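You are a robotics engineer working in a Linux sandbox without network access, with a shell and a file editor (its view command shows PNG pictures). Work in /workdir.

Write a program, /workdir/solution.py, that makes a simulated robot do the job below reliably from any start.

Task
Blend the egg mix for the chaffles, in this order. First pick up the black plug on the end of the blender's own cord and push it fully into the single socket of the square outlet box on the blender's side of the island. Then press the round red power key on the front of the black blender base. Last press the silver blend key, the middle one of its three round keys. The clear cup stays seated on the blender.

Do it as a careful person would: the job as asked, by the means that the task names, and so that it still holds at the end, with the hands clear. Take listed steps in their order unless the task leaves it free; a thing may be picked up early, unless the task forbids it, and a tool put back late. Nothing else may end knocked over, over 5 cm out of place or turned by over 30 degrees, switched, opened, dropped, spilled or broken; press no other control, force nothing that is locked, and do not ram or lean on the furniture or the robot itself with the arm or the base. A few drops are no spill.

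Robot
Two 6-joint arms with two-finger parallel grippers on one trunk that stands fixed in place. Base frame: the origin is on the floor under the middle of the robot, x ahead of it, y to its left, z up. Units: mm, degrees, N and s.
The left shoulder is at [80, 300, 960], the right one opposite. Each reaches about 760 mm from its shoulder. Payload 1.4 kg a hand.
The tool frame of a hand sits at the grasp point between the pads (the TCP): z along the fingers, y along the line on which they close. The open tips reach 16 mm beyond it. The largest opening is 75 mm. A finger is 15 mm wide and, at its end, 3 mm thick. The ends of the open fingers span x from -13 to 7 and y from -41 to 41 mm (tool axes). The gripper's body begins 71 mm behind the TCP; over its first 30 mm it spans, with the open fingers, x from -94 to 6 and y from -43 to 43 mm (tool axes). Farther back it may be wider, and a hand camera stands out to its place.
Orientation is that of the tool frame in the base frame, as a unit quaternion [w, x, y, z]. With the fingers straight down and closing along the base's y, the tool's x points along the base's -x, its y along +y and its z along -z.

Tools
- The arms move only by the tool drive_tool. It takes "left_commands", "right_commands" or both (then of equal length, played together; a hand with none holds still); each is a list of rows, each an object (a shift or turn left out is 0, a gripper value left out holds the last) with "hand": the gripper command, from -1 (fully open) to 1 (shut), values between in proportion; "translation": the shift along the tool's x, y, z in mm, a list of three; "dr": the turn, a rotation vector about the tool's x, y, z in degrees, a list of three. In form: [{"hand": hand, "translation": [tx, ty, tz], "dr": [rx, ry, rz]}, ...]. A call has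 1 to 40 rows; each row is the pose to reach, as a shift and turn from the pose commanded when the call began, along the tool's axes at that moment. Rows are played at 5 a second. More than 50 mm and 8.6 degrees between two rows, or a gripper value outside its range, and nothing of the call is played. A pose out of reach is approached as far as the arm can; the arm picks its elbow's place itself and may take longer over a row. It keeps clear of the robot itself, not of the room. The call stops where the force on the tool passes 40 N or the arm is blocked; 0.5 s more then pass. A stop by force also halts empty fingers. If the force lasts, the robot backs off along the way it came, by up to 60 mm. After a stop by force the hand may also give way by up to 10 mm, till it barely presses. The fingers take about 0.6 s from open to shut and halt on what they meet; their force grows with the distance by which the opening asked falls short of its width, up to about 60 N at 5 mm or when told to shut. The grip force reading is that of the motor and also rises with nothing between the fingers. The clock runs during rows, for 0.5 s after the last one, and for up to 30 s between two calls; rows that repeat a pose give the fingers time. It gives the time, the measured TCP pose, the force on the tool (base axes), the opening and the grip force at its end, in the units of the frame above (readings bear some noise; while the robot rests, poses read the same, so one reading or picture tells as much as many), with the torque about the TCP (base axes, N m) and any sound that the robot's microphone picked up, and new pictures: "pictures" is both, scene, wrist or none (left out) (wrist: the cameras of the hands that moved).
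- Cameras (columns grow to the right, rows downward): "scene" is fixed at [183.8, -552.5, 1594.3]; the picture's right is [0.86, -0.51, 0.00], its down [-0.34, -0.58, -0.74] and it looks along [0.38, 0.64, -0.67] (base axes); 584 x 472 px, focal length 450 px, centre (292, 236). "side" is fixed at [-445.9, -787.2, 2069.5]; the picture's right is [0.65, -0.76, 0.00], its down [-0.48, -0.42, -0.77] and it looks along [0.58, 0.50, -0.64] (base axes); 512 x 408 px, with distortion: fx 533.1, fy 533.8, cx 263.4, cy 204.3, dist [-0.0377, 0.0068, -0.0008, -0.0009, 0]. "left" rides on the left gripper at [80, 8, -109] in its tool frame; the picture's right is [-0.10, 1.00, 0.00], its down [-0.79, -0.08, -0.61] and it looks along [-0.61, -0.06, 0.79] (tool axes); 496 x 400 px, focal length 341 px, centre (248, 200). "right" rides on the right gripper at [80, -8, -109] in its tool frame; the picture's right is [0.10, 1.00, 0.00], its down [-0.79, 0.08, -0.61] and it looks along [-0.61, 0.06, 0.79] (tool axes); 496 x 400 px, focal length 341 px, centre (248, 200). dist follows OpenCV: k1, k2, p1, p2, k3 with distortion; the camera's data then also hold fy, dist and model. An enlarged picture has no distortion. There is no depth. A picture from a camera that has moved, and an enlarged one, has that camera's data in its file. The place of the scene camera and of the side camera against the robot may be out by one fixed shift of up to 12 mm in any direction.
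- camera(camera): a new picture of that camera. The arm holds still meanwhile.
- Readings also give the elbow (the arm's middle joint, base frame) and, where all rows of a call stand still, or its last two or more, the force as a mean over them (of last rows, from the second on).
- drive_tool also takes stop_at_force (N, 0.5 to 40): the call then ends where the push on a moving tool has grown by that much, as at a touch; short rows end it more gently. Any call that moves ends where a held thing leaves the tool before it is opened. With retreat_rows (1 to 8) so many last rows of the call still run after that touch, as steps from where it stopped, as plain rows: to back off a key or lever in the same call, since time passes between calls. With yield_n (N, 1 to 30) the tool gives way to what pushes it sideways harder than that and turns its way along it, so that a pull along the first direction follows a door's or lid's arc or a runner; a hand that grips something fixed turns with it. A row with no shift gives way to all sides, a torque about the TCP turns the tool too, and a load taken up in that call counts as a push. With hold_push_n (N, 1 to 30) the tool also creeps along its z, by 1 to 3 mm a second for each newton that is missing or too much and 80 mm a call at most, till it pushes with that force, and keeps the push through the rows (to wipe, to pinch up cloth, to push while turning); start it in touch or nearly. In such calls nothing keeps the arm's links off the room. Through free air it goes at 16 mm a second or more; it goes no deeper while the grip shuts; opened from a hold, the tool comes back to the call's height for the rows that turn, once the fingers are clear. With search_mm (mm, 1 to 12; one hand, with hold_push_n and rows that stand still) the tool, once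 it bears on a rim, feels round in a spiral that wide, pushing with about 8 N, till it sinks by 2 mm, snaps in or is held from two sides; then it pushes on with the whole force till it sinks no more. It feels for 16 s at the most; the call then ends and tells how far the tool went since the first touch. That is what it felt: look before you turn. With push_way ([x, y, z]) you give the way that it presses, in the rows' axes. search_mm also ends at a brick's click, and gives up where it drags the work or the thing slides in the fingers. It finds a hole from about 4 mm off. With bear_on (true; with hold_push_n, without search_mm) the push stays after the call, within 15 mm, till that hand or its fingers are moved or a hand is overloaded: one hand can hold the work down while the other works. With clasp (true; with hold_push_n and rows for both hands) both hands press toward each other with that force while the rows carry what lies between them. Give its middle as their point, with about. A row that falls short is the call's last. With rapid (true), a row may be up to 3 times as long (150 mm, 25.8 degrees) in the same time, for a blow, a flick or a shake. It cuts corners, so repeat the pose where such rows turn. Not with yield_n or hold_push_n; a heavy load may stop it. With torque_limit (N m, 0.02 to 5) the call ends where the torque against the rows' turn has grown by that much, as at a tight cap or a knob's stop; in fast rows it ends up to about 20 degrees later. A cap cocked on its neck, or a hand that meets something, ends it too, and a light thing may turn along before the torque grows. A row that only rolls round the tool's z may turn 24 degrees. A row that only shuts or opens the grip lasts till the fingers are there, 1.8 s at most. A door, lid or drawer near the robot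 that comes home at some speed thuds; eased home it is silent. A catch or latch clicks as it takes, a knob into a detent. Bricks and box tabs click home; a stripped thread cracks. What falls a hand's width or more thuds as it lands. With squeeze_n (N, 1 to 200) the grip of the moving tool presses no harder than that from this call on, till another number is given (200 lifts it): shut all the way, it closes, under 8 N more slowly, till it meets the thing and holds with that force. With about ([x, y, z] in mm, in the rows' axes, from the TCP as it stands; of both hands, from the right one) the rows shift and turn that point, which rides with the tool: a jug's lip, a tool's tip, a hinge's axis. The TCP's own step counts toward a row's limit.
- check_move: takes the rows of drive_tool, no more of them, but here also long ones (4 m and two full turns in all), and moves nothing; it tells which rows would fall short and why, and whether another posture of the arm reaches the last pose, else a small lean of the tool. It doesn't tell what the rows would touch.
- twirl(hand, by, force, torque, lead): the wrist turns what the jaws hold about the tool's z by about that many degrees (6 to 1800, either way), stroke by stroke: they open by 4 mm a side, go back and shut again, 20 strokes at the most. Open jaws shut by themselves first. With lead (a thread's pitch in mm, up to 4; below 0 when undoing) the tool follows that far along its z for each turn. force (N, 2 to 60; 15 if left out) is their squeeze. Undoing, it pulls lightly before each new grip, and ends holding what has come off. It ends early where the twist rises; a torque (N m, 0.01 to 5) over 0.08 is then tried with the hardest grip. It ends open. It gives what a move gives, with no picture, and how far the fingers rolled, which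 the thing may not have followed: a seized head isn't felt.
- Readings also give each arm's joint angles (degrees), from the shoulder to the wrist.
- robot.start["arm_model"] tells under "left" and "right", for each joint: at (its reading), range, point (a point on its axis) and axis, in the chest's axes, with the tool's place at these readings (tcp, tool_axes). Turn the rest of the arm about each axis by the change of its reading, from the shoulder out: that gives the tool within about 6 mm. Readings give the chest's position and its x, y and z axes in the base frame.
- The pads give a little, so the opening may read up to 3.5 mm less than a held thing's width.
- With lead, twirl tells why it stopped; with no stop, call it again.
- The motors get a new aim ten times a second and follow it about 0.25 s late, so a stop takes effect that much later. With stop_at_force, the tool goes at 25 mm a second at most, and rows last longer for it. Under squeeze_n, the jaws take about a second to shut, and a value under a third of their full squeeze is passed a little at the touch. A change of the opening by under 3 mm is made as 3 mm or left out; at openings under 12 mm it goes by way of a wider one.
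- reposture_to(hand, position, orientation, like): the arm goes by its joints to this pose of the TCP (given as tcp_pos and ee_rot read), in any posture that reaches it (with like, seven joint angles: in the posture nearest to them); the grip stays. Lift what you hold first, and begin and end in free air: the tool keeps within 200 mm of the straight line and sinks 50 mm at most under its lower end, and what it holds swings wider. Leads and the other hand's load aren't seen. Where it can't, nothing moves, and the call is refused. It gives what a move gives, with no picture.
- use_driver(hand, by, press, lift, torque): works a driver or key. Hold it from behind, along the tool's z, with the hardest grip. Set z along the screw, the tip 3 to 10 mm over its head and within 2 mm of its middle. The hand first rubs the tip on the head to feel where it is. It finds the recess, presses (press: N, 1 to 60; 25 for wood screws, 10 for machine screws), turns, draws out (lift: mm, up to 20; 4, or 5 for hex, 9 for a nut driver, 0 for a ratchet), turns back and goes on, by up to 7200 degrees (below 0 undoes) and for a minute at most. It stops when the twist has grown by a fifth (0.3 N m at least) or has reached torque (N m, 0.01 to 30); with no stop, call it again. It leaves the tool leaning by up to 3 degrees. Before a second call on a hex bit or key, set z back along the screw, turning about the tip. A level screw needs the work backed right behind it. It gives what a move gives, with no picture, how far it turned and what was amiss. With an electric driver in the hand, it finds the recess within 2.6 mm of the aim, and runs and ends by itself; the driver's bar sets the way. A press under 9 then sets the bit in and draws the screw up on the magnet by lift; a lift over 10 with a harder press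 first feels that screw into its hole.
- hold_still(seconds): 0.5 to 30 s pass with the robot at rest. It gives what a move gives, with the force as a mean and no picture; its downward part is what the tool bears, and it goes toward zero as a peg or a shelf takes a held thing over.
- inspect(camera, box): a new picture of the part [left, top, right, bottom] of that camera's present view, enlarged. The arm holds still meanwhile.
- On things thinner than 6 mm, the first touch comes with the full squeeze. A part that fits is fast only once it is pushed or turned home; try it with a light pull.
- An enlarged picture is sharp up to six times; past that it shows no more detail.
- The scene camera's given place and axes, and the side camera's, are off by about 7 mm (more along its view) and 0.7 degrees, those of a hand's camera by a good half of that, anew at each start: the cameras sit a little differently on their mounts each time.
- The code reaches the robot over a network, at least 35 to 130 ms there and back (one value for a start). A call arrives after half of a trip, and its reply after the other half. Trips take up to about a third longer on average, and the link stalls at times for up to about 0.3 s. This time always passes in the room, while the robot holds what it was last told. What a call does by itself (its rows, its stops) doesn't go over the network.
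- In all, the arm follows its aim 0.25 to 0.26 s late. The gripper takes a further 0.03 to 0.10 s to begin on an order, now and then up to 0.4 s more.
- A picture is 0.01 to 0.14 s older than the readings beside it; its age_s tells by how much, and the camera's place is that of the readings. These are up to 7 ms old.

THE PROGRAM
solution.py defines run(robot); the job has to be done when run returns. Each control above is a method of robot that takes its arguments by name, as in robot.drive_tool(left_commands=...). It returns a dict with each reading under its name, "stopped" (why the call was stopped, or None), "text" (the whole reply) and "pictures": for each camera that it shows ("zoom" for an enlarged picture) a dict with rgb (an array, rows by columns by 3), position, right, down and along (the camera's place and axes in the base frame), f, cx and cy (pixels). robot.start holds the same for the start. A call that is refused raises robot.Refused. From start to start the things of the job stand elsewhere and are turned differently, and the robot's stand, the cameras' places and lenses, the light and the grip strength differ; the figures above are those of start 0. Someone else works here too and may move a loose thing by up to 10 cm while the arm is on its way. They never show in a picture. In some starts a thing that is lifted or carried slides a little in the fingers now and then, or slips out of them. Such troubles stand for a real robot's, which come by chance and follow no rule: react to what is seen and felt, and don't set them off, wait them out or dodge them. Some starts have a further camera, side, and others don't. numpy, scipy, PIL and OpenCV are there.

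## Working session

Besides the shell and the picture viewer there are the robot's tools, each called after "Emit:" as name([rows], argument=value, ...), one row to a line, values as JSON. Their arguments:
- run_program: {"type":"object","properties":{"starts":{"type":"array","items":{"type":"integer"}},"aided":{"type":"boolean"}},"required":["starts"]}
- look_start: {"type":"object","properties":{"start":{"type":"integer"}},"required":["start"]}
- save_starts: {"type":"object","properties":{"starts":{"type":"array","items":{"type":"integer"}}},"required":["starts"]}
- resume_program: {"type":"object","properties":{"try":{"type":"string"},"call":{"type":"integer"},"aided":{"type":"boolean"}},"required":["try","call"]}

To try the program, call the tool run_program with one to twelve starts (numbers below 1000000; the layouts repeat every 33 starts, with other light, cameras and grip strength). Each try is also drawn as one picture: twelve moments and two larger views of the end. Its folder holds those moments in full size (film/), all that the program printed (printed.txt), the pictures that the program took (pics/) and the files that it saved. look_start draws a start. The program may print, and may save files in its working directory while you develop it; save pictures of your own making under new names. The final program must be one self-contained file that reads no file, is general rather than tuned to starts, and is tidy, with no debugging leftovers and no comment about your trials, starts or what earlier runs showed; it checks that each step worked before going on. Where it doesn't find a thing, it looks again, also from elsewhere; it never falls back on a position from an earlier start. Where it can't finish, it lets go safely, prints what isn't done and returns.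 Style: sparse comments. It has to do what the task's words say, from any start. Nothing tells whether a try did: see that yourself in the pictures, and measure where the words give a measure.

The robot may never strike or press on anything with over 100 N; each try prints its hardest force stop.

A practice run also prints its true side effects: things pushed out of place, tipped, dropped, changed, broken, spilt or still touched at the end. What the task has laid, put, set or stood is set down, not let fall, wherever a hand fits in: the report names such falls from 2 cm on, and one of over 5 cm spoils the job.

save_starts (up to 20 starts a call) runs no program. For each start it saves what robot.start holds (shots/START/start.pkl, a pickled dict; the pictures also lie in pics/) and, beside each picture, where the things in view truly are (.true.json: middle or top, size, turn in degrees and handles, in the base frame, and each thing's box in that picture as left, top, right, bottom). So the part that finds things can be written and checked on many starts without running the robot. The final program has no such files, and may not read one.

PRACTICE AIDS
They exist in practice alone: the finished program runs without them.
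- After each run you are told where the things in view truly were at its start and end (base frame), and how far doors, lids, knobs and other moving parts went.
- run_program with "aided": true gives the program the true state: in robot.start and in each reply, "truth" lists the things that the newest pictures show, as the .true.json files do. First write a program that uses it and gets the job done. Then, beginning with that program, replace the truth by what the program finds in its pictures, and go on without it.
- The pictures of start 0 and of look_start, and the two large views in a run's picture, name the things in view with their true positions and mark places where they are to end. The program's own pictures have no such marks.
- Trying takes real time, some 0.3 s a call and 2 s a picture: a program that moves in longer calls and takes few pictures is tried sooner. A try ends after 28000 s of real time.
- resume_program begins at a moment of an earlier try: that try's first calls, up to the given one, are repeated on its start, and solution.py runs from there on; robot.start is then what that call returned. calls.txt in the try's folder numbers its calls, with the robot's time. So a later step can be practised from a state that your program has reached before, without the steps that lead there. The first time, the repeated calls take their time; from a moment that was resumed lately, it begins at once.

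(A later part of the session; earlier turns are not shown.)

View /workdir/view/a.png

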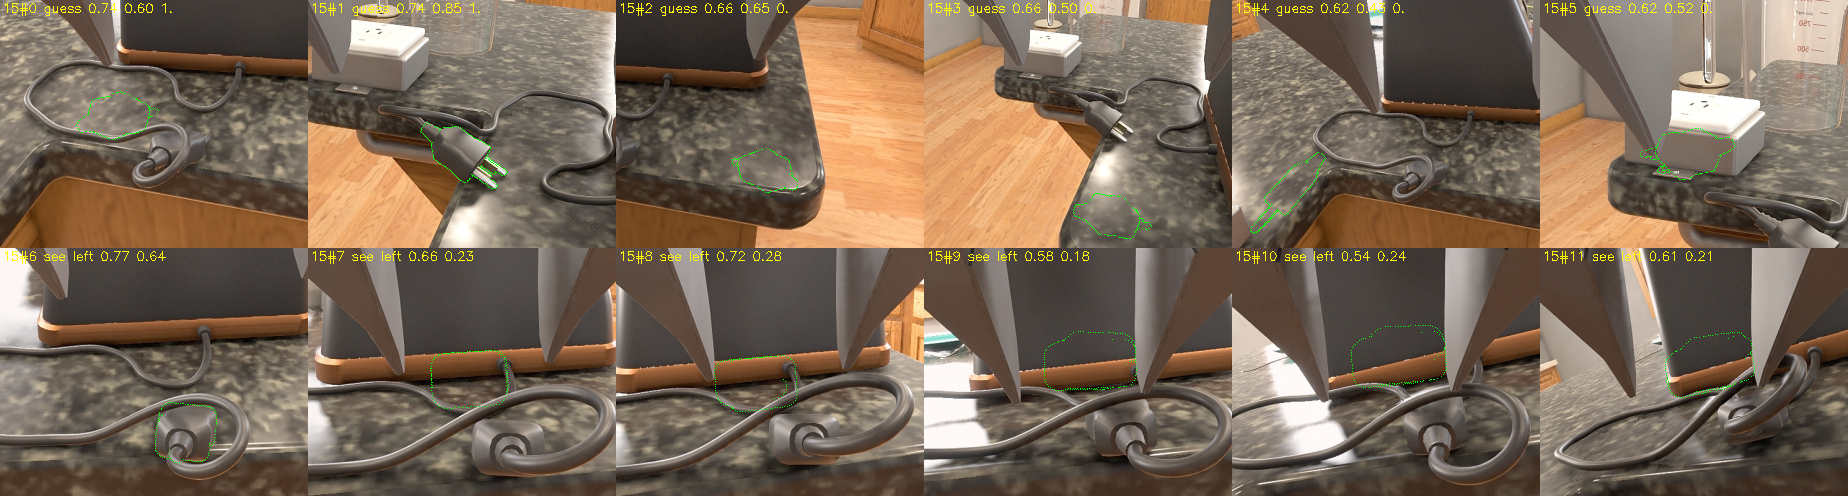

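```bash
cd /workdir; wc -l src/*.py; cat src/a_geom.py src/b_shape.py
```

```text
   81 src/a_geom.py
  122 src/b_shape.py
  265 src/c_view.py
   77 src/cc_things.py
  175 src/d_arm.py
  141 src/e_find.py
  156 src/ee_plan.py
  433 src/f_job.py
 1450 total
"""Plug the blender in, then press its power key and its blend key."""
import functools
import itertools

import cv2
import numpy as np
from numpy.lib.stride_tricks import sliding_window_view
from numpy.linalg import inv, norm
from scipy.spatial import ConvexHull
from scipy.spatial.transform import Rotation

X, Y, Z = np.eye(3)


# ---------------------------------------------------------------- geometry

def unit(v):
    return v / (norm(v, axis=-1, keepdims=True) + 1e-12)


def rot(degrees):
    degrees = np.array(degrees, float)
    return Rotation.from_rotvec(degrees.reshape(-1, 3), degrees=True).as_matrix().reshape(degrees.shape + (3,))


def turn_of(R):
    return Rotation.from_matrix(R[..., :3, :3].reshape(-1, 3, 3)).as_rotvec(degrees=True).reshape(R.shape[:-2] + (3,))


def pose(at=(0, 0, 0), R=np.eye(3)):
    T = np.zeros(np.broadcast_shapes(np.shape(at)[:-1], R.shape[:-2]) + (4, 4))
    T[..., :3, :3], T[..., :3, 3], T[..., 3, 3] = R, at, 1
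    return T


def apply(T, points):
    """One pose on many points, or many poses on one point."""
    return np.asarray(points, float) @ T[..., :3, :3].swapaxes(-1, -2) + T[..., :3, 3]


def placed(R, point, at):
    """The pose with axes R whose own point lies at a place."""
    return pose(at - R @ point, R)


def nudged(T, shift=(0, 0, 0), turn=(0, 0, 0)):
    return pose(T[..., :3, 3] + shift, rot(turn) @ T[..., :3, :3])


def backed(T, back, up=0):
    return nudged(T, Z * up - T[..., :3, 2] * back)


def offset(A, B):
    """Shift (mm) and turn (degrees) that take pose A to pose B, in base axes."""
    return np.concatenate([(B - A)[..., :3, 3], turn_of(B @ inv(A))], -1)


def gap(A, B):
    d = offset(A, B)
    return norm(d[:3]), norm(d[3:])


def heading(v):
    return np.degrees(np.arctan2(v[..., 1], v[..., 0]))


def level(azimuth):
    return rot(Z * azimuth) @ X


def pointing(azimuth, tilt, roll=0):
    """Hand axes with the fingers raised by tilt from straight down, toward azimuth."""
    turn = np.multiply.outer
    return rot(turn(azimuth, Z)) @ rot(turn(tilt, -Y)) @ np.diag([-1.0, 1.0, -1.0]) @ rot(turn(roll, Z))


def combinations(*values):
    return np.array(list(itertools.product(*values)), float).T


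# ------------------------------------------------------------------ shapes

def ring(z, a, b, r, at=(0, 0), steps=5):
    """A rounded rectangle with half sides a and b at height z."""
    r = min(r, a, b)
    angle = np.linspace(0, np.pi / 2, steps)
    quarter = np.c_[a - r + r * np.cos(angle), b - r + r * np.sin(angle)]
    xy = np.vstack([quarter * s for s in ((1, 1), (-1, 1), (-1, -1), (1, -1))]) + at
    return np.c_[xy, np.full(len(xy), z)]


def loft(*sections, **options):
    return np.vstack([ring(*s, **options) for s in sections])


def loop(points):
    points = np.asarray(points, float)
    return np.stack([points, np.roll(points, -1, 0)], 1)


def oblong(x, y, a, b):
    return loop([(x - a, y - b, 0), (x + a, y - b, 0), (x + a, y + b, 0), (x - a, y + b, 0)])


def circle(x, y, r, z=0):
    angle = np.arange(32) * np.pi / 16
    return loop(np.c_[x + r * np.cos(angle), y + r * np.sin(angle), np.full(32, z)])


def spread(segments, step):
    """Evenly spaced points on a list of segments, with their directions."""
    along = segments[:, 1] - segments[:, 0]
    length = norm(along, axis=1)
    ends = np.cumsum(length)
    s = np.arange(step / 2, ends[-1], step)
    i = np.searchsorted(ends, s)
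    tangent = along[i] / length[i, None]
    return segments[i, 1] - tangent * (ends[i] - s)[:, None], tangent, i


class Shape:
    """A union of convex pieces, with marks: (segments, the way their face looks).

    A light shape is brighter than what lies round it and than its marks. Its outline below floor is left out.
    """

    def __init__(self, pieces, marks=(), step=1.5, contrast=0.001, light=False, floor=-np.inf):
        hulls = [ConvexHull(p) for p in pieces]
        self.pieces = [h.points[h.vertices] for h in hulls]
        planes = [np.unique(h.equations.round(5), axis=0) for h in hulls]
        self.planes = np.vstack(planes)
        self.first = np.cumsum([0] + [len(p) for p in planes[:-1]])
        self.marks = [(spread(m, step)[:2], face) for m, face in marks]
        self.step, self.contrast, self.light, self.floor = step, contrast, light, floor
        corners = np.vstack(self.pieces)
        self.middle = (corners.min(0) + corners.max(0)) / 2
        self.radius = norm(corners - self.middle, axis=1).max()
        self.corners = corners
        self.sketches = {}

    def skin(self):
        """Points on the surface, for tests of clearance."""
        edges = np.vstack([piece[ConvexHull(piece).simplices[:, :2]] for piece in self.pieces])
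        return np.vstack([self.corners, spread(edges, 25)[0]])

    def depth(self, eye, points):
        """How far before each point its ray from the eye enters the shape (-inf: a miss)."""
        rays = points - eye
        reach = norm(rays, axis=1)
        slope = (rays / reach[:, None]) @ self.planes[:, :3].T
        t = -(self.planes[:, :3] @ eye + self.planes[:, 3]) / np.where(slope == 0, 1e-12, slope)
        enter = np.maximum.reduceat(np.where(slope < 0, t, 0), self.first, axis=1)
        leave = np.minimum.reduceat(np.where(slope >= 0, t, np.inf), self.first, axis=1)
        return reach - np.where(enter < leave, enter, np.inf).min(1)

    def distance(self, points):
        """A lower bound on each point's distance from the shape; below 0 inside it."""
        d = points @ self.planes[:, :3].T + self.planes[:, 3]
        return np.maximum.reduceat(d, self.first, axis=1).min(1)

    def outline(self, eye):
        """Points of the visible edges, as seen from eye, with their outward normals."""
        ahead = unit(self.middle - eye)
        right = unit(np.cross(ahead, np.eye(3)[np.argmin(abs(ahead))]))
        axes = np.stack([right, np.cross(ahead, right), ahead], 1)
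        reach = norm(self.middle - eye)
        segments = []
        for piece in self.pieces:
            seen = (piece - eye) @ axes
            flat = (seen[:, :2] / seen[:, 2:] * reach).astype(np.float32)
            segments.append(loop(piece[cv2.convexHull(flat, returnPoints=False)[:, 0]]))
        points, tangent, _ = spread(np.vstack(segments), self.step)
        across = np.cross(tangent, unit(points - eye))
        normals = unit(across)
        keep = (self.depth(eye, points + 0.3 * normals) < -2) & (points[:, 2] > self.floor)
        keep &= np.random.default_rng(0).random(len(points)) < norm(across, axis=1)
        found = [(points[keep], normals[keep])]
        for (points, tangent), face in self.marks:
            rays = unit(points - eye)
            keep = (rays @ face < -0.15) & (self.depth(eye, points) < 2)
            found.append((points[keep], unit(np.cross(tangent, rays))[keep]))
        return [np.vstack(part) for part in zip(*found)]

    def sketch(self, toward, edges=64, fills=16):
        """A fixed number of outline points and inner points for a way of looking."""
        key = tuple(np.round(toward * 9).astype(int))
        if key not in self.sketches:
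            ahead = unit(np.array(key, float))
            eye = self.middle - ahead * 8 * self.radius
            points, normals = self.outline(eye)
            pick = np.linspace(0, len(points) - 1, edges).astype(int)
            inner = points - normals * self.radius * 0.12
            deep = np.ones(len(inner), bool)
            for side in (np.cross(normals, ahead), -np.cross(normals, ahead), -normals):
                deep &= np.isfinite(self.depth(eye, inner + side * self.radius * 0.1))
            inner = np.vstack([inner[deep], self.middle])
            inner = inner[np.linspace(0, len(inner) - 1, fills).astype(int)]
            self.sketches[key] = points[pick], normals[pick], inner
        return self.sketches[key]
```

```bash
cd /workdir; cat src/c_view.py src/cc_things.py src/d_arm.py
```

```text
# ---------------------------------------------------------------- pictures

def frame_of(picture):
    axes = np.stack([picture[k] for k in ('right', 'down', 'along')], 1)
    return pose(picture['position'], Rotation.from_matrix(axes).as_matrix())


class View:
    """A picture and its camera. hiders: (shape, pose) pairs that stand in the way."""

    def __init__(self, picture, frame=None, hiders=()):
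        self.rgb = picture['rgb']
        self.size = np.array(self.rgb.shape[1::-1])
        self.f = float(picture['f'])
        self.centre = np.array([picture['cx'], picture['cy']]) - 0.5
        self.frame = frame_of(picture) if frame is None else frame
        self.hiders = list(hiders)
        self.tone = cv2.GaussianBlur(np.sqrt(self.rgb / np.float32(255) + 0.01), (0, 0), 0.6)
        fine = self.tone - cv2.GaussianBlur(self.tone, (0, 0), 2)
        self.rough = np.sqrt(sum((cv2.Sobel(fine, -1, *d) / 8) ** 2 for d in ((1, 0), (0, 1))).mean(2))
        # The level of noise and texture that an edge has to stand out from.
        self.grain = cv2.medianBlur(np.clip(self.rough * 8000, 4, 255).astype(np.uint8), 31) / np.float32(8000)
        r, _, b = np.moveaxis(cv2.blur(self.tone, (5, 5)), 2, 0)
        smooth = 1 / (1 + (cv2.blur(self.rough, (5, 5)) / (2 * np.percentile(self.grain, 10))) ** 2)
        self.plain = smooth - np.clip((r - b) / (r + b) * 10 - 1.5, 0, 1)
        self.maps = {}

    @property
    def eye(self):
        return self.frame[:3, 3]

    def shift(self, T):
        self.frame = T @ self.frame
        self.hiders = [(shape, T @ place) for shape, place in self.hiders]

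    def project(self, points):
        seen = apply(inv(self.frame), points)
        return seen[..., :2] / np.maximum(seen[..., 2:], 1) * self.f + self.centre

    def ray(self, pixel):
        flat = (np.asarray(pixel, float) - self.centre) / self.f
        return unit(np.concatenate([flat, np.ones_like(flat[..., :1])], -1) @ self.frame[:3, :3].T)

    def on_level(self, pixel, z):
        ray = self.ray(pixel)
        return self.eye + ray * (z - self.eye[2]) / np.minimum(ray[..., 2:], -1e-3)

    def shows(self, points, margin=4):
        pixels = self.project(points)
        seen = ((pixels > margin) & (pixels < self.size - margin)).all(1)
        for shape, place in self.hiders:
            back = inv(place)
            seen &= shape.depth(apply(back, self.eye), apply(back, points)) < 0
        return seen

    def profiles(self, pixels, normals, reach, shape):
        """Strength (0 to 1) of a sharp edge at each pixel's distance along the normals."""
        across = np.arange(-reach - 5, reach + 6)[None, None, :, None]
        along = np.arange(-3, 4)[None, :, None, None]
        n = normals[:, None, None]
        grid = (pixels[:, None, None] + across * n + along * n[..., ::-1] * [1, -1]).astype(np.float32)
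        grid = grid.reshape(len(pixels), -1, 2)
        line = cv2.remap(self.tone, grid, None, cv2.INTER_LINEAR, borderMode=cv2.BORDER_REPLICATE)
        line = line.reshape(len(pixels), 7, -1, 3).mean(1)
        slope = (line[:, 2:] - line[:, :-2]) / 2
        sharp = slope[:, 4:-4] - (slope[:, 1:-7] + slope[:, 7:-1]) / 2
        sharp = np.where(sharp * slope[:, 4:-4] > 0, np.minimum(abs(sharp), abs(slope[:, 4:-4])), 0)
        power = (sharp ** 2).mean(2)
        if shape.light:
            power *= slope[:, 4:-4].sum(2) < 0
        around = cv2.dilate(power, np.ones((1, 5), np.uint8))
        u, v = pixels.round().astype(int).T
        return power / (around + (1.5 * self.grain[v, u, None]) ** 2 + shape.contrast ** 2)

    def evidence(self, cell, contrast):
        """Coarse maps of edges, one for each of 8 directions, and a last one of smooth grey."""
        if (cell, contrast) not in self.maps:
            size = tuple(int(n) for n in self.size // cell)
            pool = np.ones((2 * cell + 1,) * 2, np.uint8)
            floor = (2 * self.grain) ** 2 + contrast ** 2
            v, u = np.mgrid[-8:9, -8:9].astype(np.float32)
            maps = []
            for angle in np.arange(8) * np.pi / 8:
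                n, t = u * np.cos(angle) + v * np.sin(angle), v * np.cos(angle) - u * np.sin(angle)
                narrow, wide = (n * np.exp(-0.5 * ((n / s) ** 2 + (t / 2.5) ** 2)) for s in (0.7, 2.2))
                kernel = narrow / (narrow * n).sum() - wide / (wide * n).sum()
                power = (cv2.filter2D(self.tone, -1, kernel.astype(np.float32)) ** 2).mean(2)
                maps.append(cv2.dilate(power / (power + floor), pool))
            usual = cv2.blur(np.mean(maps, 0), (9 * cell,) * 2)
            maps = [m - 0.5 * usual for m in maps]
            maps.append(self.plain)
            maps = [m[cell // 2::cell, cell // 2::cell][:size[1], :size[0]] for m in maps]
            self.maps[cell, contrast] = np.clip(np.array(maps) * 100, -100, 100).astype(np.int8)
        return self.maps[cell, contrast]


def edge_terms(view, shape, T, reach):
    """Edge profiles along the shape's outline, and how a change of pose moves each point."""
    points, normals = shape.outline(apply(inv(T), view.eye))
    points, normals = apply(T, points), normals @ T[:3, :3].T
    seen = view.shows(points)
    share = seen.mean()
    points, normals = points[seen], normals[seen]
    if len(points) < 12:
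        return None
    pixels = view.project(points)
    tangent = view.project(points + 0.1 * np.cross(normals, unit(points - view.eye))) - pixels
    flat = unit(tangent[:, ::-1] * [1, -1])
    scale = ((view.project(points + 0.1 * normals) - pixels) * flat).sum(1) * 10
    flat, scale = flat * np.sign(scale)[:, None], abs(scale)
    lever = np.cross(points - T[:3, 3], normals) * np.pi / 180
    return view.profiles(pixels, flat, reach, shape), np.c_[normals, lever] * scale[:, None], share


def support(view, shape, T):
    """Mean edge strength on the visible outline, and the share of it that is visible."""
    terms = edge_terms(view, shape, T, 1)
    return (0.0, 0.0) if terms is None else (terms[0].max(1).mean(), terms[2])


def fit(views, shape, T, trust=(20, 10), slack=None, start=None, blur=(2, 1.2, 0.7, 0.4, 0.2)):
    """Fit a shape's pose to the edges in several views.

    trust: how far (mm, degrees) the pose may lie from T; slack: the same for what each
    view sees, from the common pose. Returns the common pose and each view's own.
    """
    def weight(sigma):
        sigma = np.asarray(sigma, float)
        return np.diag(1 / (np.repeat(sigma, 3) if len(sigma) == 2 else sigma) ** 2)

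    prior, count = T, len(views)
    own = [S.copy() for S in start or [T] * count]
    slack = [weight(s) for s in slack or [(0.02, 0.02)] * count]
    for width in blur:
        terms = []
        for view, S in zip(views, own):
            sigma = max(0.8, width * view.f / norm(S[:3, 3] - view.eye))
            reach = int(2.5 * sigma + 2)
            terms.append((edge_terms(view, shape, S, reach), sigma, np.arange(-reach, reach + 1)))
        step = np.zeros((count + 1, 6))
        for _ in range(5):
            A, b = np.zeros((count + 1, 6, count + 1, 6)), np.zeros((count + 1, 6))
            A[0, :, 0] += weight(trust)
            b[0] += weight(trust) @ offset(T, prior)
            for i, (found, sigma, s) in enumerate(terms, 1):
                W, apart = slack[i - 1], offset(T, own[i - 1])
                A[0, :, 0] += W
                A[i, :, i] += W
                A[0, :, i] -= W
                A[i, :, 0] -= W
                b[0] += W @ apart
                b[i] -= W @ apart
                if found is not None:
                    strength, J, _ = found
                    near = strength ** 2 * np.exp(-0.5 * ((s - (J @ step[i])[:, None]) / sigma) ** 2)
                    mass = near.sum(1) + 1e-9
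                    w = mass / (mass + 0.25) / (sigma ** 2 + 1)
                    A[i, :, i] += J.T @ (J * w[:, None])
                    b[i] += J.T @ (w * (near @ s) / mass)
            step = np.linalg.solve(A.reshape(b.size, -1), b.ravel()).reshape(-1, 6)
        T, *own = [nudged(S, d[:3], d[3:]) for S, d in zip([T] + own, step)]
    return T, own


def scan(view, shape, poses, span, grain=1.0):
    """Slide each pose across the picture by up to span mm; gives scores and the best places."""
    poses = np.array(poses)
    middles = poses[:, :3, :3] @ shape.middle + poses[:, :3, 3]
    scale = view.f / np.median((middles - view.eye) @ view.frame[:3, 2])
    cell = max(1, round(grain * scale))
    half = int(np.ceil(span * scale / cell))
    side = 2 * half + 1
    maps = np.pad(view.evidence(cell, shape.contrast), ((0, 0), (side, side), (side, side)))
    windows = sliding_window_view(maps, (side, side), axis=(1, 2))
    towards = np.einsum('nji,nj->ni', poses[:, :3, :3], unit(middles - view.eye))
    edge, normal, fill = (np.array(part) @ poses[:, :3, :3].transpose(0, 2, 1)
                          for part in zip(*map(shape.sketch, towards)))
    points = np.concatenate([edge, fill], 1) + poses[:, None, :3, 3]
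    pixels = view.project(points)
    count = edge.shape[1]
    tangent = np.cross(normal, unit(points[:, :count] - view.eye))
    du, dv = np.moveaxis(view.project(points[:, :count] + tangent) - pixels[:, :count], 2, 0)
    kind = np.full(points.shape[:2], 8)
    kind[:, :count] = np.round(np.arctan2(du, -dv) * 8 / np.pi).astype(int) % 8
    corner = np.clip((pixels + 0.5) // cell + side - half, 0, np.array(windows.shape[2:0:-1]) - 1).astype(int)
    scores, places = [], []
    for i in range(0, len(poses), 50):
        total = windows[kind[i:i + 50], corner[i:i + 50, :, 1], corner[i:i + 50, :, 0]]
        total = total.sum(1, dtype=np.int16).reshape(len(total), -1)
        scores.append(total.max(1) / (100 * kind.shape[1]))
        places.append(total.argmax(1))
    slide = (np.stack(np.divmod(np.concatenate(places), side)[::-1], 1) - half) * cell
    reach = norm(middles - view.eye, axis=1, keepdims=True)
    poses[:, :3, 3] += view.eye + view.ray(view.project(middles) + slide) * reach - middles
    return np.concatenate(scores), poses


def quality(view, shape, T):
    """Edge support, marked down where much of the outline is out of sight."""
    strength, share = support(view, shape, T)
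    return strength * min(1, 0.4 + share)


def locate(view, shape, poses, span, trust=(10, 4), tries=6, grain=1.0):
    """The best fit near any of the poses, as (quality, pose)."""
    scores, places = scan(view, shape, poses, span, grain)
    found = [(0.0, poses[0])]
    for i in np.argsort(-scores)[:tries]:
        T = fit([view], shape, places[i], trust)[0]
        if gap(places[i], T)[1] < 3 * trust[1]:
            found.append((quality(view, shape, T), T))
    return max(found, key=lambda f: f[0])


def around(view, T, depths=(0,), turns=()):
    """A pose, moved along the line of sight and turned about each axis."""
    ray = unit(T[:3, 3] - view.eye)
    turns = [np.zeros(3)] + [axis * t for t in turns for axis in (X, Y, Z, -X, -Y, -Z)]
    return [nudged(T, ray * d, turn) for d in depths for turn in turns]


def blobs(strength, levels, smallest):
    """Outlines of the patches above each level."""
    for threshold in levels:
        mask = cv2.morphologyEx((strength > threshold).astype(np.uint8), cv2.MORPH_OPEN, np.ones((3, 3)))
        for contour in cv2.findContours(mask, cv2.RETR_EXTERNAL, cv2.CHAIN_APPROX_NONE)[0]:
            if cv2.contourArea(contour) > smallest:
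                yield contour[:, 0].astype(np.float32)


def distinct(ranked, apart, count):
    """The best of (score, pose) pairs that lie apart from one another."""
    kept = []
    for score, T in sorted(ranked, key=lambda r: -r[0]):
        if all(norm(T[:3, 3] - K[:3, 3]) > apart for _, K in kept):
            kept.append((score, T))
            if len(kept) == count:
                break
    return kept


def white_squares(view):
    """Poses of what may be the socket's plate."""
    found = []
    for contour in blobs(view.rgb.min(2), range(60, 250, 15), 150):
        flat = view.on_level(contour, WORKTOP + PLATE_HEIGHT)[:, :2].astype(np.float32)
        middle, (a, b), angle = cv2.minAreaRect(flat)
        filled = cv2.contourArea(flat) / (a * b + 1)
        if 62 < min(a, b) and max(a, b) < 135 and filled > 0.7:
            score = filled - abs(np.log(a / 90)) - abs(np.log(b / 90))
            found.append((score, pose([*middle, WORKTOP + PLATE_HEIGHT], rot(Z * angle))))
    return [T for _, T in distinct(found, 40, 3)]


def red_discs(view):
    """Places of what may be the power key."""
    r, g, b = np.moveaxis(cv2.blur(view.rgb.astype(np.float32), (3, 3)), 2, 0)
    found = []
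    for contour in blobs((r - 1.8 * g + 0.8 * b) / (r + 30), (0.14, 0.18, 0.22, 0.27, 0.33), 40):
        middle, (a, b), _ = cv2.fitEllipse(contour)
        filled = cv2.contourArea(contour) / (np.pi / 4 * a * b + 1)
        place = view.eye + view.ray(middle) * view.f * 21 / (max(a, b) + 1)
        if 0.9 < filled < 1.1 and min(a, b) > 0.5 * max(a, b) and abs(place[2] - WORKTOP - KEY_HEIGHT) < 70:
            found.append((min(a, b) / max(a, b) - 5 * abs(1 - filled), pose(place)))
    return [T[:3, 3] for _, T in distinct(found, 60, 3)]
# ------------------------------------------------------------------ things

def plug_shape():
    """Origin: the middle of the face that bears the pins. z: toward the cord. x: the way the cord bends."""
    pieces = [loft((0, 15, 9, 4.4), (1, 16, 10, 5.4), (7.6, 16, 10, 5.4), (13.7, 13.5, 9.9, 4.9)),
              loft((13.7, 13.5, 9.9, 4.9), (27.9, 14, 10.2, 5.4), (36, 6.6, 7, 5)),
              loft((36, 6, 6, 6), (48, 3.9, 3.9, 3.9))]
    for side in (-1, 1):
        pieces.append(loft((0, 2.4, 2.4, 2.4), (-17, 2.4, 2.4, 2.4), (-19, 1.2, 1.2, 1.2), at=(9.5 * side, 0), steps=4))
        pieces.append(loft((0, 0.75, 3.2, 0), (-12, 0.75, 3.2, 0), at=(6.35 * side, 0), steps=1))
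    return Shape(pieces, step=1.0)


def socket_shape():
    """Origin: the middle of the plate's top. x: from slot to slot. y: toward the earth hole."""
    arc = np.linspace(0, np.pi / 2, 5)
    top = [(2.5 * np.sin(t) - 3, 39.5 + r, 39.5 + r, r) for t, r in zip(arc, 2.5 * np.cos(arc))]
    marks = [oblong(6.35, 0, 1.15, 4.45), oblong(-6.35, 0, 1.15, 3.45), circle(0, 11.9, 2.5),
             circle(0, 0, 17.8), circle(0, 0, 17.3)[:, ::-1]]
    for y in (-30, 30):
        marks += [circle(0, y, 3), oblong(0, y, 2.8, 0.4)]
    groove = np.array([[(36, -40.5, -8.4), (-36, -40.5, -8.4)]])
    marks = [(np.vstack(marks), Z)] + [(groove @ R.T, -R[:, 1]) for R in rot(np.outer(range(0, 360, 90), Z))]
    return Shape([loft((-45, 42, 42, 2.5), *top, steps=4)], marks, 1.2, 0.004, light=True, floor=-6)


def panel_shape():
    """Origin: the face of the middle key. x: to the right. z: out of the panel."""
    keys = [loft((-4, 10.7, 10.7, 10.7), (0, 10.7, 10.7, 10.7), at=(x, 0), steps=7) for x in (-36, 0, 36)]
    marks = [oblong(0, 33.3, 21.8, 9.3), oblong(0, 18.3, 54.4, 45.4), oblong(0, 18.3, 53.6, 44.6)]
    return Shape(keys, [(np.vstack(marks) - Z * 4, Z)], 1.5, 0.004)


def finger_shape(width, margin=0):
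    """Both fingers in the tool frame."""
    sections = [(16, -3.5, 5.3, 2), (-12.5, -25.9, 6, 7.5), (-53, -49, 7, 24), (-72, -55, 7, 28)]
    pieces = []
    for side in (-1, 1):
        rings = [[(x, side * (width / 2 + y), z + margin) for x, thick in ((back - margin, 2), (front + margin, t))
                  for y in (-margin, thick + margin)] for z, back, front, t in sections]
        pieces += [np.vstack(rings[:2]), np.vstack(rings[1:])]
    return Shape(pieces, step=1.0, contrast=0.003, floor=-40)


@functools.lru_cache
def hand_shape(width):
    """Fingers, palm, wrist and camera in the tool frame."""
    wrist = loft((-90, 34, 34, 34), (-210, 38, 38, 38), at=(-44, 0), steps=3)
    camera = apply(pose([84, 0, -116], rot(Y * -37.6)), loft((-14, 14, 21, 0), (14, 14, 21, 0), steps=1))
    bar = loft((-122, 48, 13, 0), (-108, 48, 13, 0), at=(36, 0), steps=1)
    palm = loft((-52, 49, width / 2 + 24, 0), (-100, 49, 50, 0), at=(-43, 0), steps=1)
    return Shape(finger_shape(width).pieces + [palm, wrist, camera, bar])


@functools.lru_cache
def resting_poses():
    """The plug on its pins, leaning and lying, at every turn, over the origin."""
    turns = [rot(Z * turn) for turn in range(0, 180, 15)]
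    for lean, spin in itertools.product((23, 45, 68, 92), (0, 45, 90, 135)):
        count = int(24 * np.sin(np.radians(lean)) ** 0.5)
        turns += [rot(Z * turn * 360 / count) @ rot(X * lean) @ rot(Z * spin) for turn in range(count)]
    R = np.array(turns)
    return pose(np.c_[-R[:, :2] @ PLUG.middle, -(R[:, 2] @ PLUG.corners.T).min(1)], R)


PLUG, SOCKET, PANEL = plug_shape(), socket_shape(), panel_shape()
PALM = Shape([loft((-62, 52, 50, 5), (-150, 52, 50, 5), at=(-43, 0))])
BLENDER = Shape([loft((0, 93, 114, 20), (212, 76, 80, 20)), loft((212, 55, 55, 55), (380, 55, 55, 55), at=(0, 20))])
WORKTOP = 914
PLATE_HEIGHT, KEY_HEIGHT = 45, 103        # above the worktop
PANEL_SLOPE = rot(X * 66.4)
BASE_BEHIND_KEYS = 94
PIN_TIPS, WAIST = -19 * Z, 19 * Z         # in the plug's frame
HALF_TURN = pose(R=rot(Z * 180))
PAD, FINGERTIP = np.array([-1, 0, 9.0]), np.array([1, 0, 16.0])


# -------------------------------------------------------------------- arms

JOINTS = [0, 1, 3, 4, 5, 6]
STIFFNESS = np.array([80, 80, 80, 10, 10, 10.0])     # N m per radian
JOINT_MARGINS = [[0, 0], [0, 0], [14, 0], [4, -4], [4, -4], [0, 0]]
OPEN, SHUT = -1.0, 1.0


class Failed(Exception):
    """The job cannot go on."""


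class Missed(Failed):
    """The plug is not where or as it should be; another go may help."""


def between(A, B, step, turn):
    d = offset(A, B)
    count = max(1, int(np.ceil(max(norm(d[:3]) / step, norm(d[3:]) / turn))))
    return [nudged(A, d[:3] * i / count, d[3:] * i / count) for i in range(1, count + 1)]


def opening(width):
    return 1 - width / 37.5


class Arm:
    """One arm and its camera. pose is the reading, corrected by what the camera has seen."""

    def __init__(self, robot, side):
        self.robot, self.side = robot, side
        model, chest = robot.start['arm_model'][side], np.array(robot.start['chest position'])
        self.rest, self.range, self.points, self.axes = (
            np.array(model[k], float)[JOINTS] for k in ('at', 'range', 'point', 'axis'))
        self.points, self.axes = self.points + chest, unit(self.axes)
        self.home = pose(model['tcp'] + chest, Rotation.from_matrix(np.transpose(model['tool_axes'])).as_matrix())
        self.bias = np.eye(4)
        self.held = None            # the plug's pose in this hand
        self.heard = ''
        self.read(robot.start)
        self.aim = self.reading
        picture = robot.start['pictures'][side]
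        self.size = np.array(picture['rgb'].shape[1::-1])
        self.f = picture['f']
        self.mount = self.given_mount = inv(self.reading) @ frame_of(picture)
        self.calibrated = self.calibrate(View(picture))

    @property
    def pose(self):
        return self.reading @ self.bias

    def read(self, reply):
        w, *xyz = reply[self.side + '_ee_rot']
        self.reading = pose(reply[self.side + '_tcp_pos'], Rotation.from_quat([*xyz, w]).as_matrix())
        self.joints = np.array(reply[self.side + '_joint angles'])[JOINTS]
        self.width = reply[self.side + '_grip_width']
        self.heard += reply.get('heard') or ''

    def calibrate(self, view):
        """Find how the camera sits on its mount from the fingers that it shows."""
        fingers, view.hiders = finger_shape(self.width), []
        score, hand = locate(view, fingers, around(view, self.pose, (-12, -6, 0, 6, 12)), 12, (4, 0.1), 3)
        if score > 0.7:
            self.mount = inv(hand) @ view.frame
        dbg('calib', self.side, score, offset(self.pose, hand))  #DBG
        return score > 0.7

    def correct(self, seen, true, sigma):
        """Correct the reading so that a thing seen at one pose comes to lie at its true one."""
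        J = np.eye(6)
        J[:3, 3:] = np.radians(np.cross(np.eye(3), seen[:3, 3] - self.pose[:3, 3])).T
        usual = np.array([3, 3, 6, 3, 3, 3.0])
        A = np.vstack([J / np.array(sigma)[:, None], np.diag(1 / usual)])
        d = np.linalg.lstsq(A, np.r_[offset(seen, true) / sigma, np.zeros(6)], rcond=None)[0]
        change = nudged(self.pose, d[:3], d[3:]) @ inv(self.pose)
        self.bias = inv(self.reading) @ change @ self.pose
        return change

    def forward(self, joints):
        """The tool's pose and its Jacobian (mm and degrees per degree)."""
        turns = rot((joints - self.rest)[..., None] * self.axes)
        steps = pose(self.points - (turns @ self.points[..., None])[..., 0], turns)
        links = np.stack(list(itertools.accumulate(np.moveaxis(steps, -3, 0), np.matmul)), -3)
        T = links[..., -1, :, :] @ self.home @ self.bias
        points, axes = ((links[..., :3, :3] @ v[..., None])[..., 0] for v in (self.points, self.axes))
        levers = T[..., None, :3, 3] - points - links[..., :3, 3]
        return T, np.concatenate([np.radians(np.cross(axes, levers)), axes], -1).swapaxes(-1, -2)

    def solve(self, goals):
        """Joint angles for one pose or many, and by how many degrees they keep off their limits."""
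        joints, scale = np.broadcast_to(self.rest, np.shape(goals)[:-2] + (6,)), np.repeat([1, 3.5], 3)
        for _ in range(14):
            T, J = self.forward(joints)
            error, J = offset(T, goals) * scale, J * scale[:, None]
            JT = J.swapaxes(-1, -2)
            step = (JT @ np.linalg.solve(J @ JT + 0.01 * np.eye(6), error[..., None]))[..., 0]
            joints = np.clip(joints + step / np.maximum(1, abs(step).max(-1, keepdims=True) / 30), *self.range.T)
        low, high = (self.range + JOINT_MARGINS).T
        return joints, np.where(norm(error, axis=-1) < 0.3, np.minimum(joints - low, high - joints).min(-1), -100)

    def play(self, poses, grip=None, **options):
        """Drive through commanded poses."""
        poses = [self.aim] + [T @ inv(self.bias) for T in poses]
        poses = [T for A, B in zip(poses, poses[1:]) for T in between(A, B, 48, 8.3)]
        for first in range(0, len(poses), 40):
            aims = poses[first:first + 40]
            rows = [dict(translation=T[:3, 3].tolist(), dr=turn_of(T).tolist()) for T in inv(self.aim) @ aims]
            if grip is not None:
                rows[0]['hand'] = grip
            reply = self.robot.drive_tool(**{self.side + '_commands': rows}, **options)
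            self.read(reply)
            self.aim = self.reading if reply['stopped'] or gap(self.reading, aims[-1])[0] > 30 else aims[-1]
            if reply['stopped']:
                dbg('STOP', self.side, reply['stopped'])  #DBG
                break

    def move(self, *goals, step=35, turn=7, **options):
        """Go by the poses, making up for the way the hand now lags behind its command."""
        lag, here, poses = offset(self.pose, self.aim @ self.bias), self.pose, []
        for goal in goals:
            ways = [goal]
            if gap(here, goal)[1] > 45:
                # Large turns follow the joints, so that none meets its limit on the way.
                turns = self.forward(np.linspace(*self.solve(np.array([here, goal]))[0], 7))[0][:, :3, :3]
                ways[:0] = pose(np.linspace(here[:3, 3], goal[:3, 3], 7), turns)[1:-1]
            for way in ways:
                poses += between(here, way, step, turn)
                here = way
        self.play([nudged(T, lag[:3], lag[3:]) for T in poses + [here]], **options)

    def settle(self, goal, within=2.0, **options):
        for _ in range(3):
            self.move(goal, **options)
            if gap(self.pose, goal)[0] < within:
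                break

    def grip(self, command):
        self.play([self.aim @ self.bias] * 3, command)

    def pushing(self, T, force, at):
        """The pose to command so that the soft arm stands at T while the point `at` pushes with force."""
        joints = self.solve(T)[0]
        here, J = self.forward(joints)
        torque = (np.degrees(J[:3]).T @ force + J[3:].T @ np.cross(at - T[:3, 3], force)) / 1000
        return self.forward(joints + np.degrees(torque / STIFFNESS))[0] @ inv(here) @ T

    def hiders(self, margin=1.0):
        return [(finger_shape(self.width, margin), self.pose), (PALM, self.pose)]

    def view(self, picture):
        self.reading = frame_of(picture) @ inv(self.given_mount)
        return View(picture, self.pose @ self.mount, self.hiders())

    def look(self, box=None):
        if box is None:
            return self.view(self.robot.camera(camera=self.side)['pictures'][self.side])
        return self.view(self.robot.inspect(camera=self.side, box=[int(round(n)) for n in box])['pictures']['zoom'])

    def zoom(self, at, size):
        """An enlarged picture about a place, size mm high."""
        x, y, z = apply(inv(self.pose @ self.mount), at)
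        z = max(z, 30)
        half = np.clip(size * self.f / z / self.size[1], 1 / 6, 1) * self.size / 2
        middle = np.clip(np.array([x, y]) * self.f / z + self.size / 2, half, self.size - half)
        return self.look(np.r_[middle - half, middle + half])

    def lookouts(self, at, azimuth, dip, distance):
        """Poses in reach that show a place clear of the fingers, the nearest to the wish first."""
        changes = itertools.product((0, -10, 10, -20, 20), (0, -5, -10, -15), (0, 30, 60, 100, 150))
        for turn, flatter, farther in sorted(changes, key=lambda c: abs(c[0]) / 7 - c[1] / 5 + c[2] / 40):
            eye = at - rot(Z * (azimuth + turn)) @ rot(Y * (dip + flatter)) @ X * (distance + farther)
            R = pointing(azimuth + turn, 66 - dip - flatter)
            T = pose(eye - R @ self.mount[:3, 3], R)
            if self.solve(T)[1] > 3:
                yield T
```

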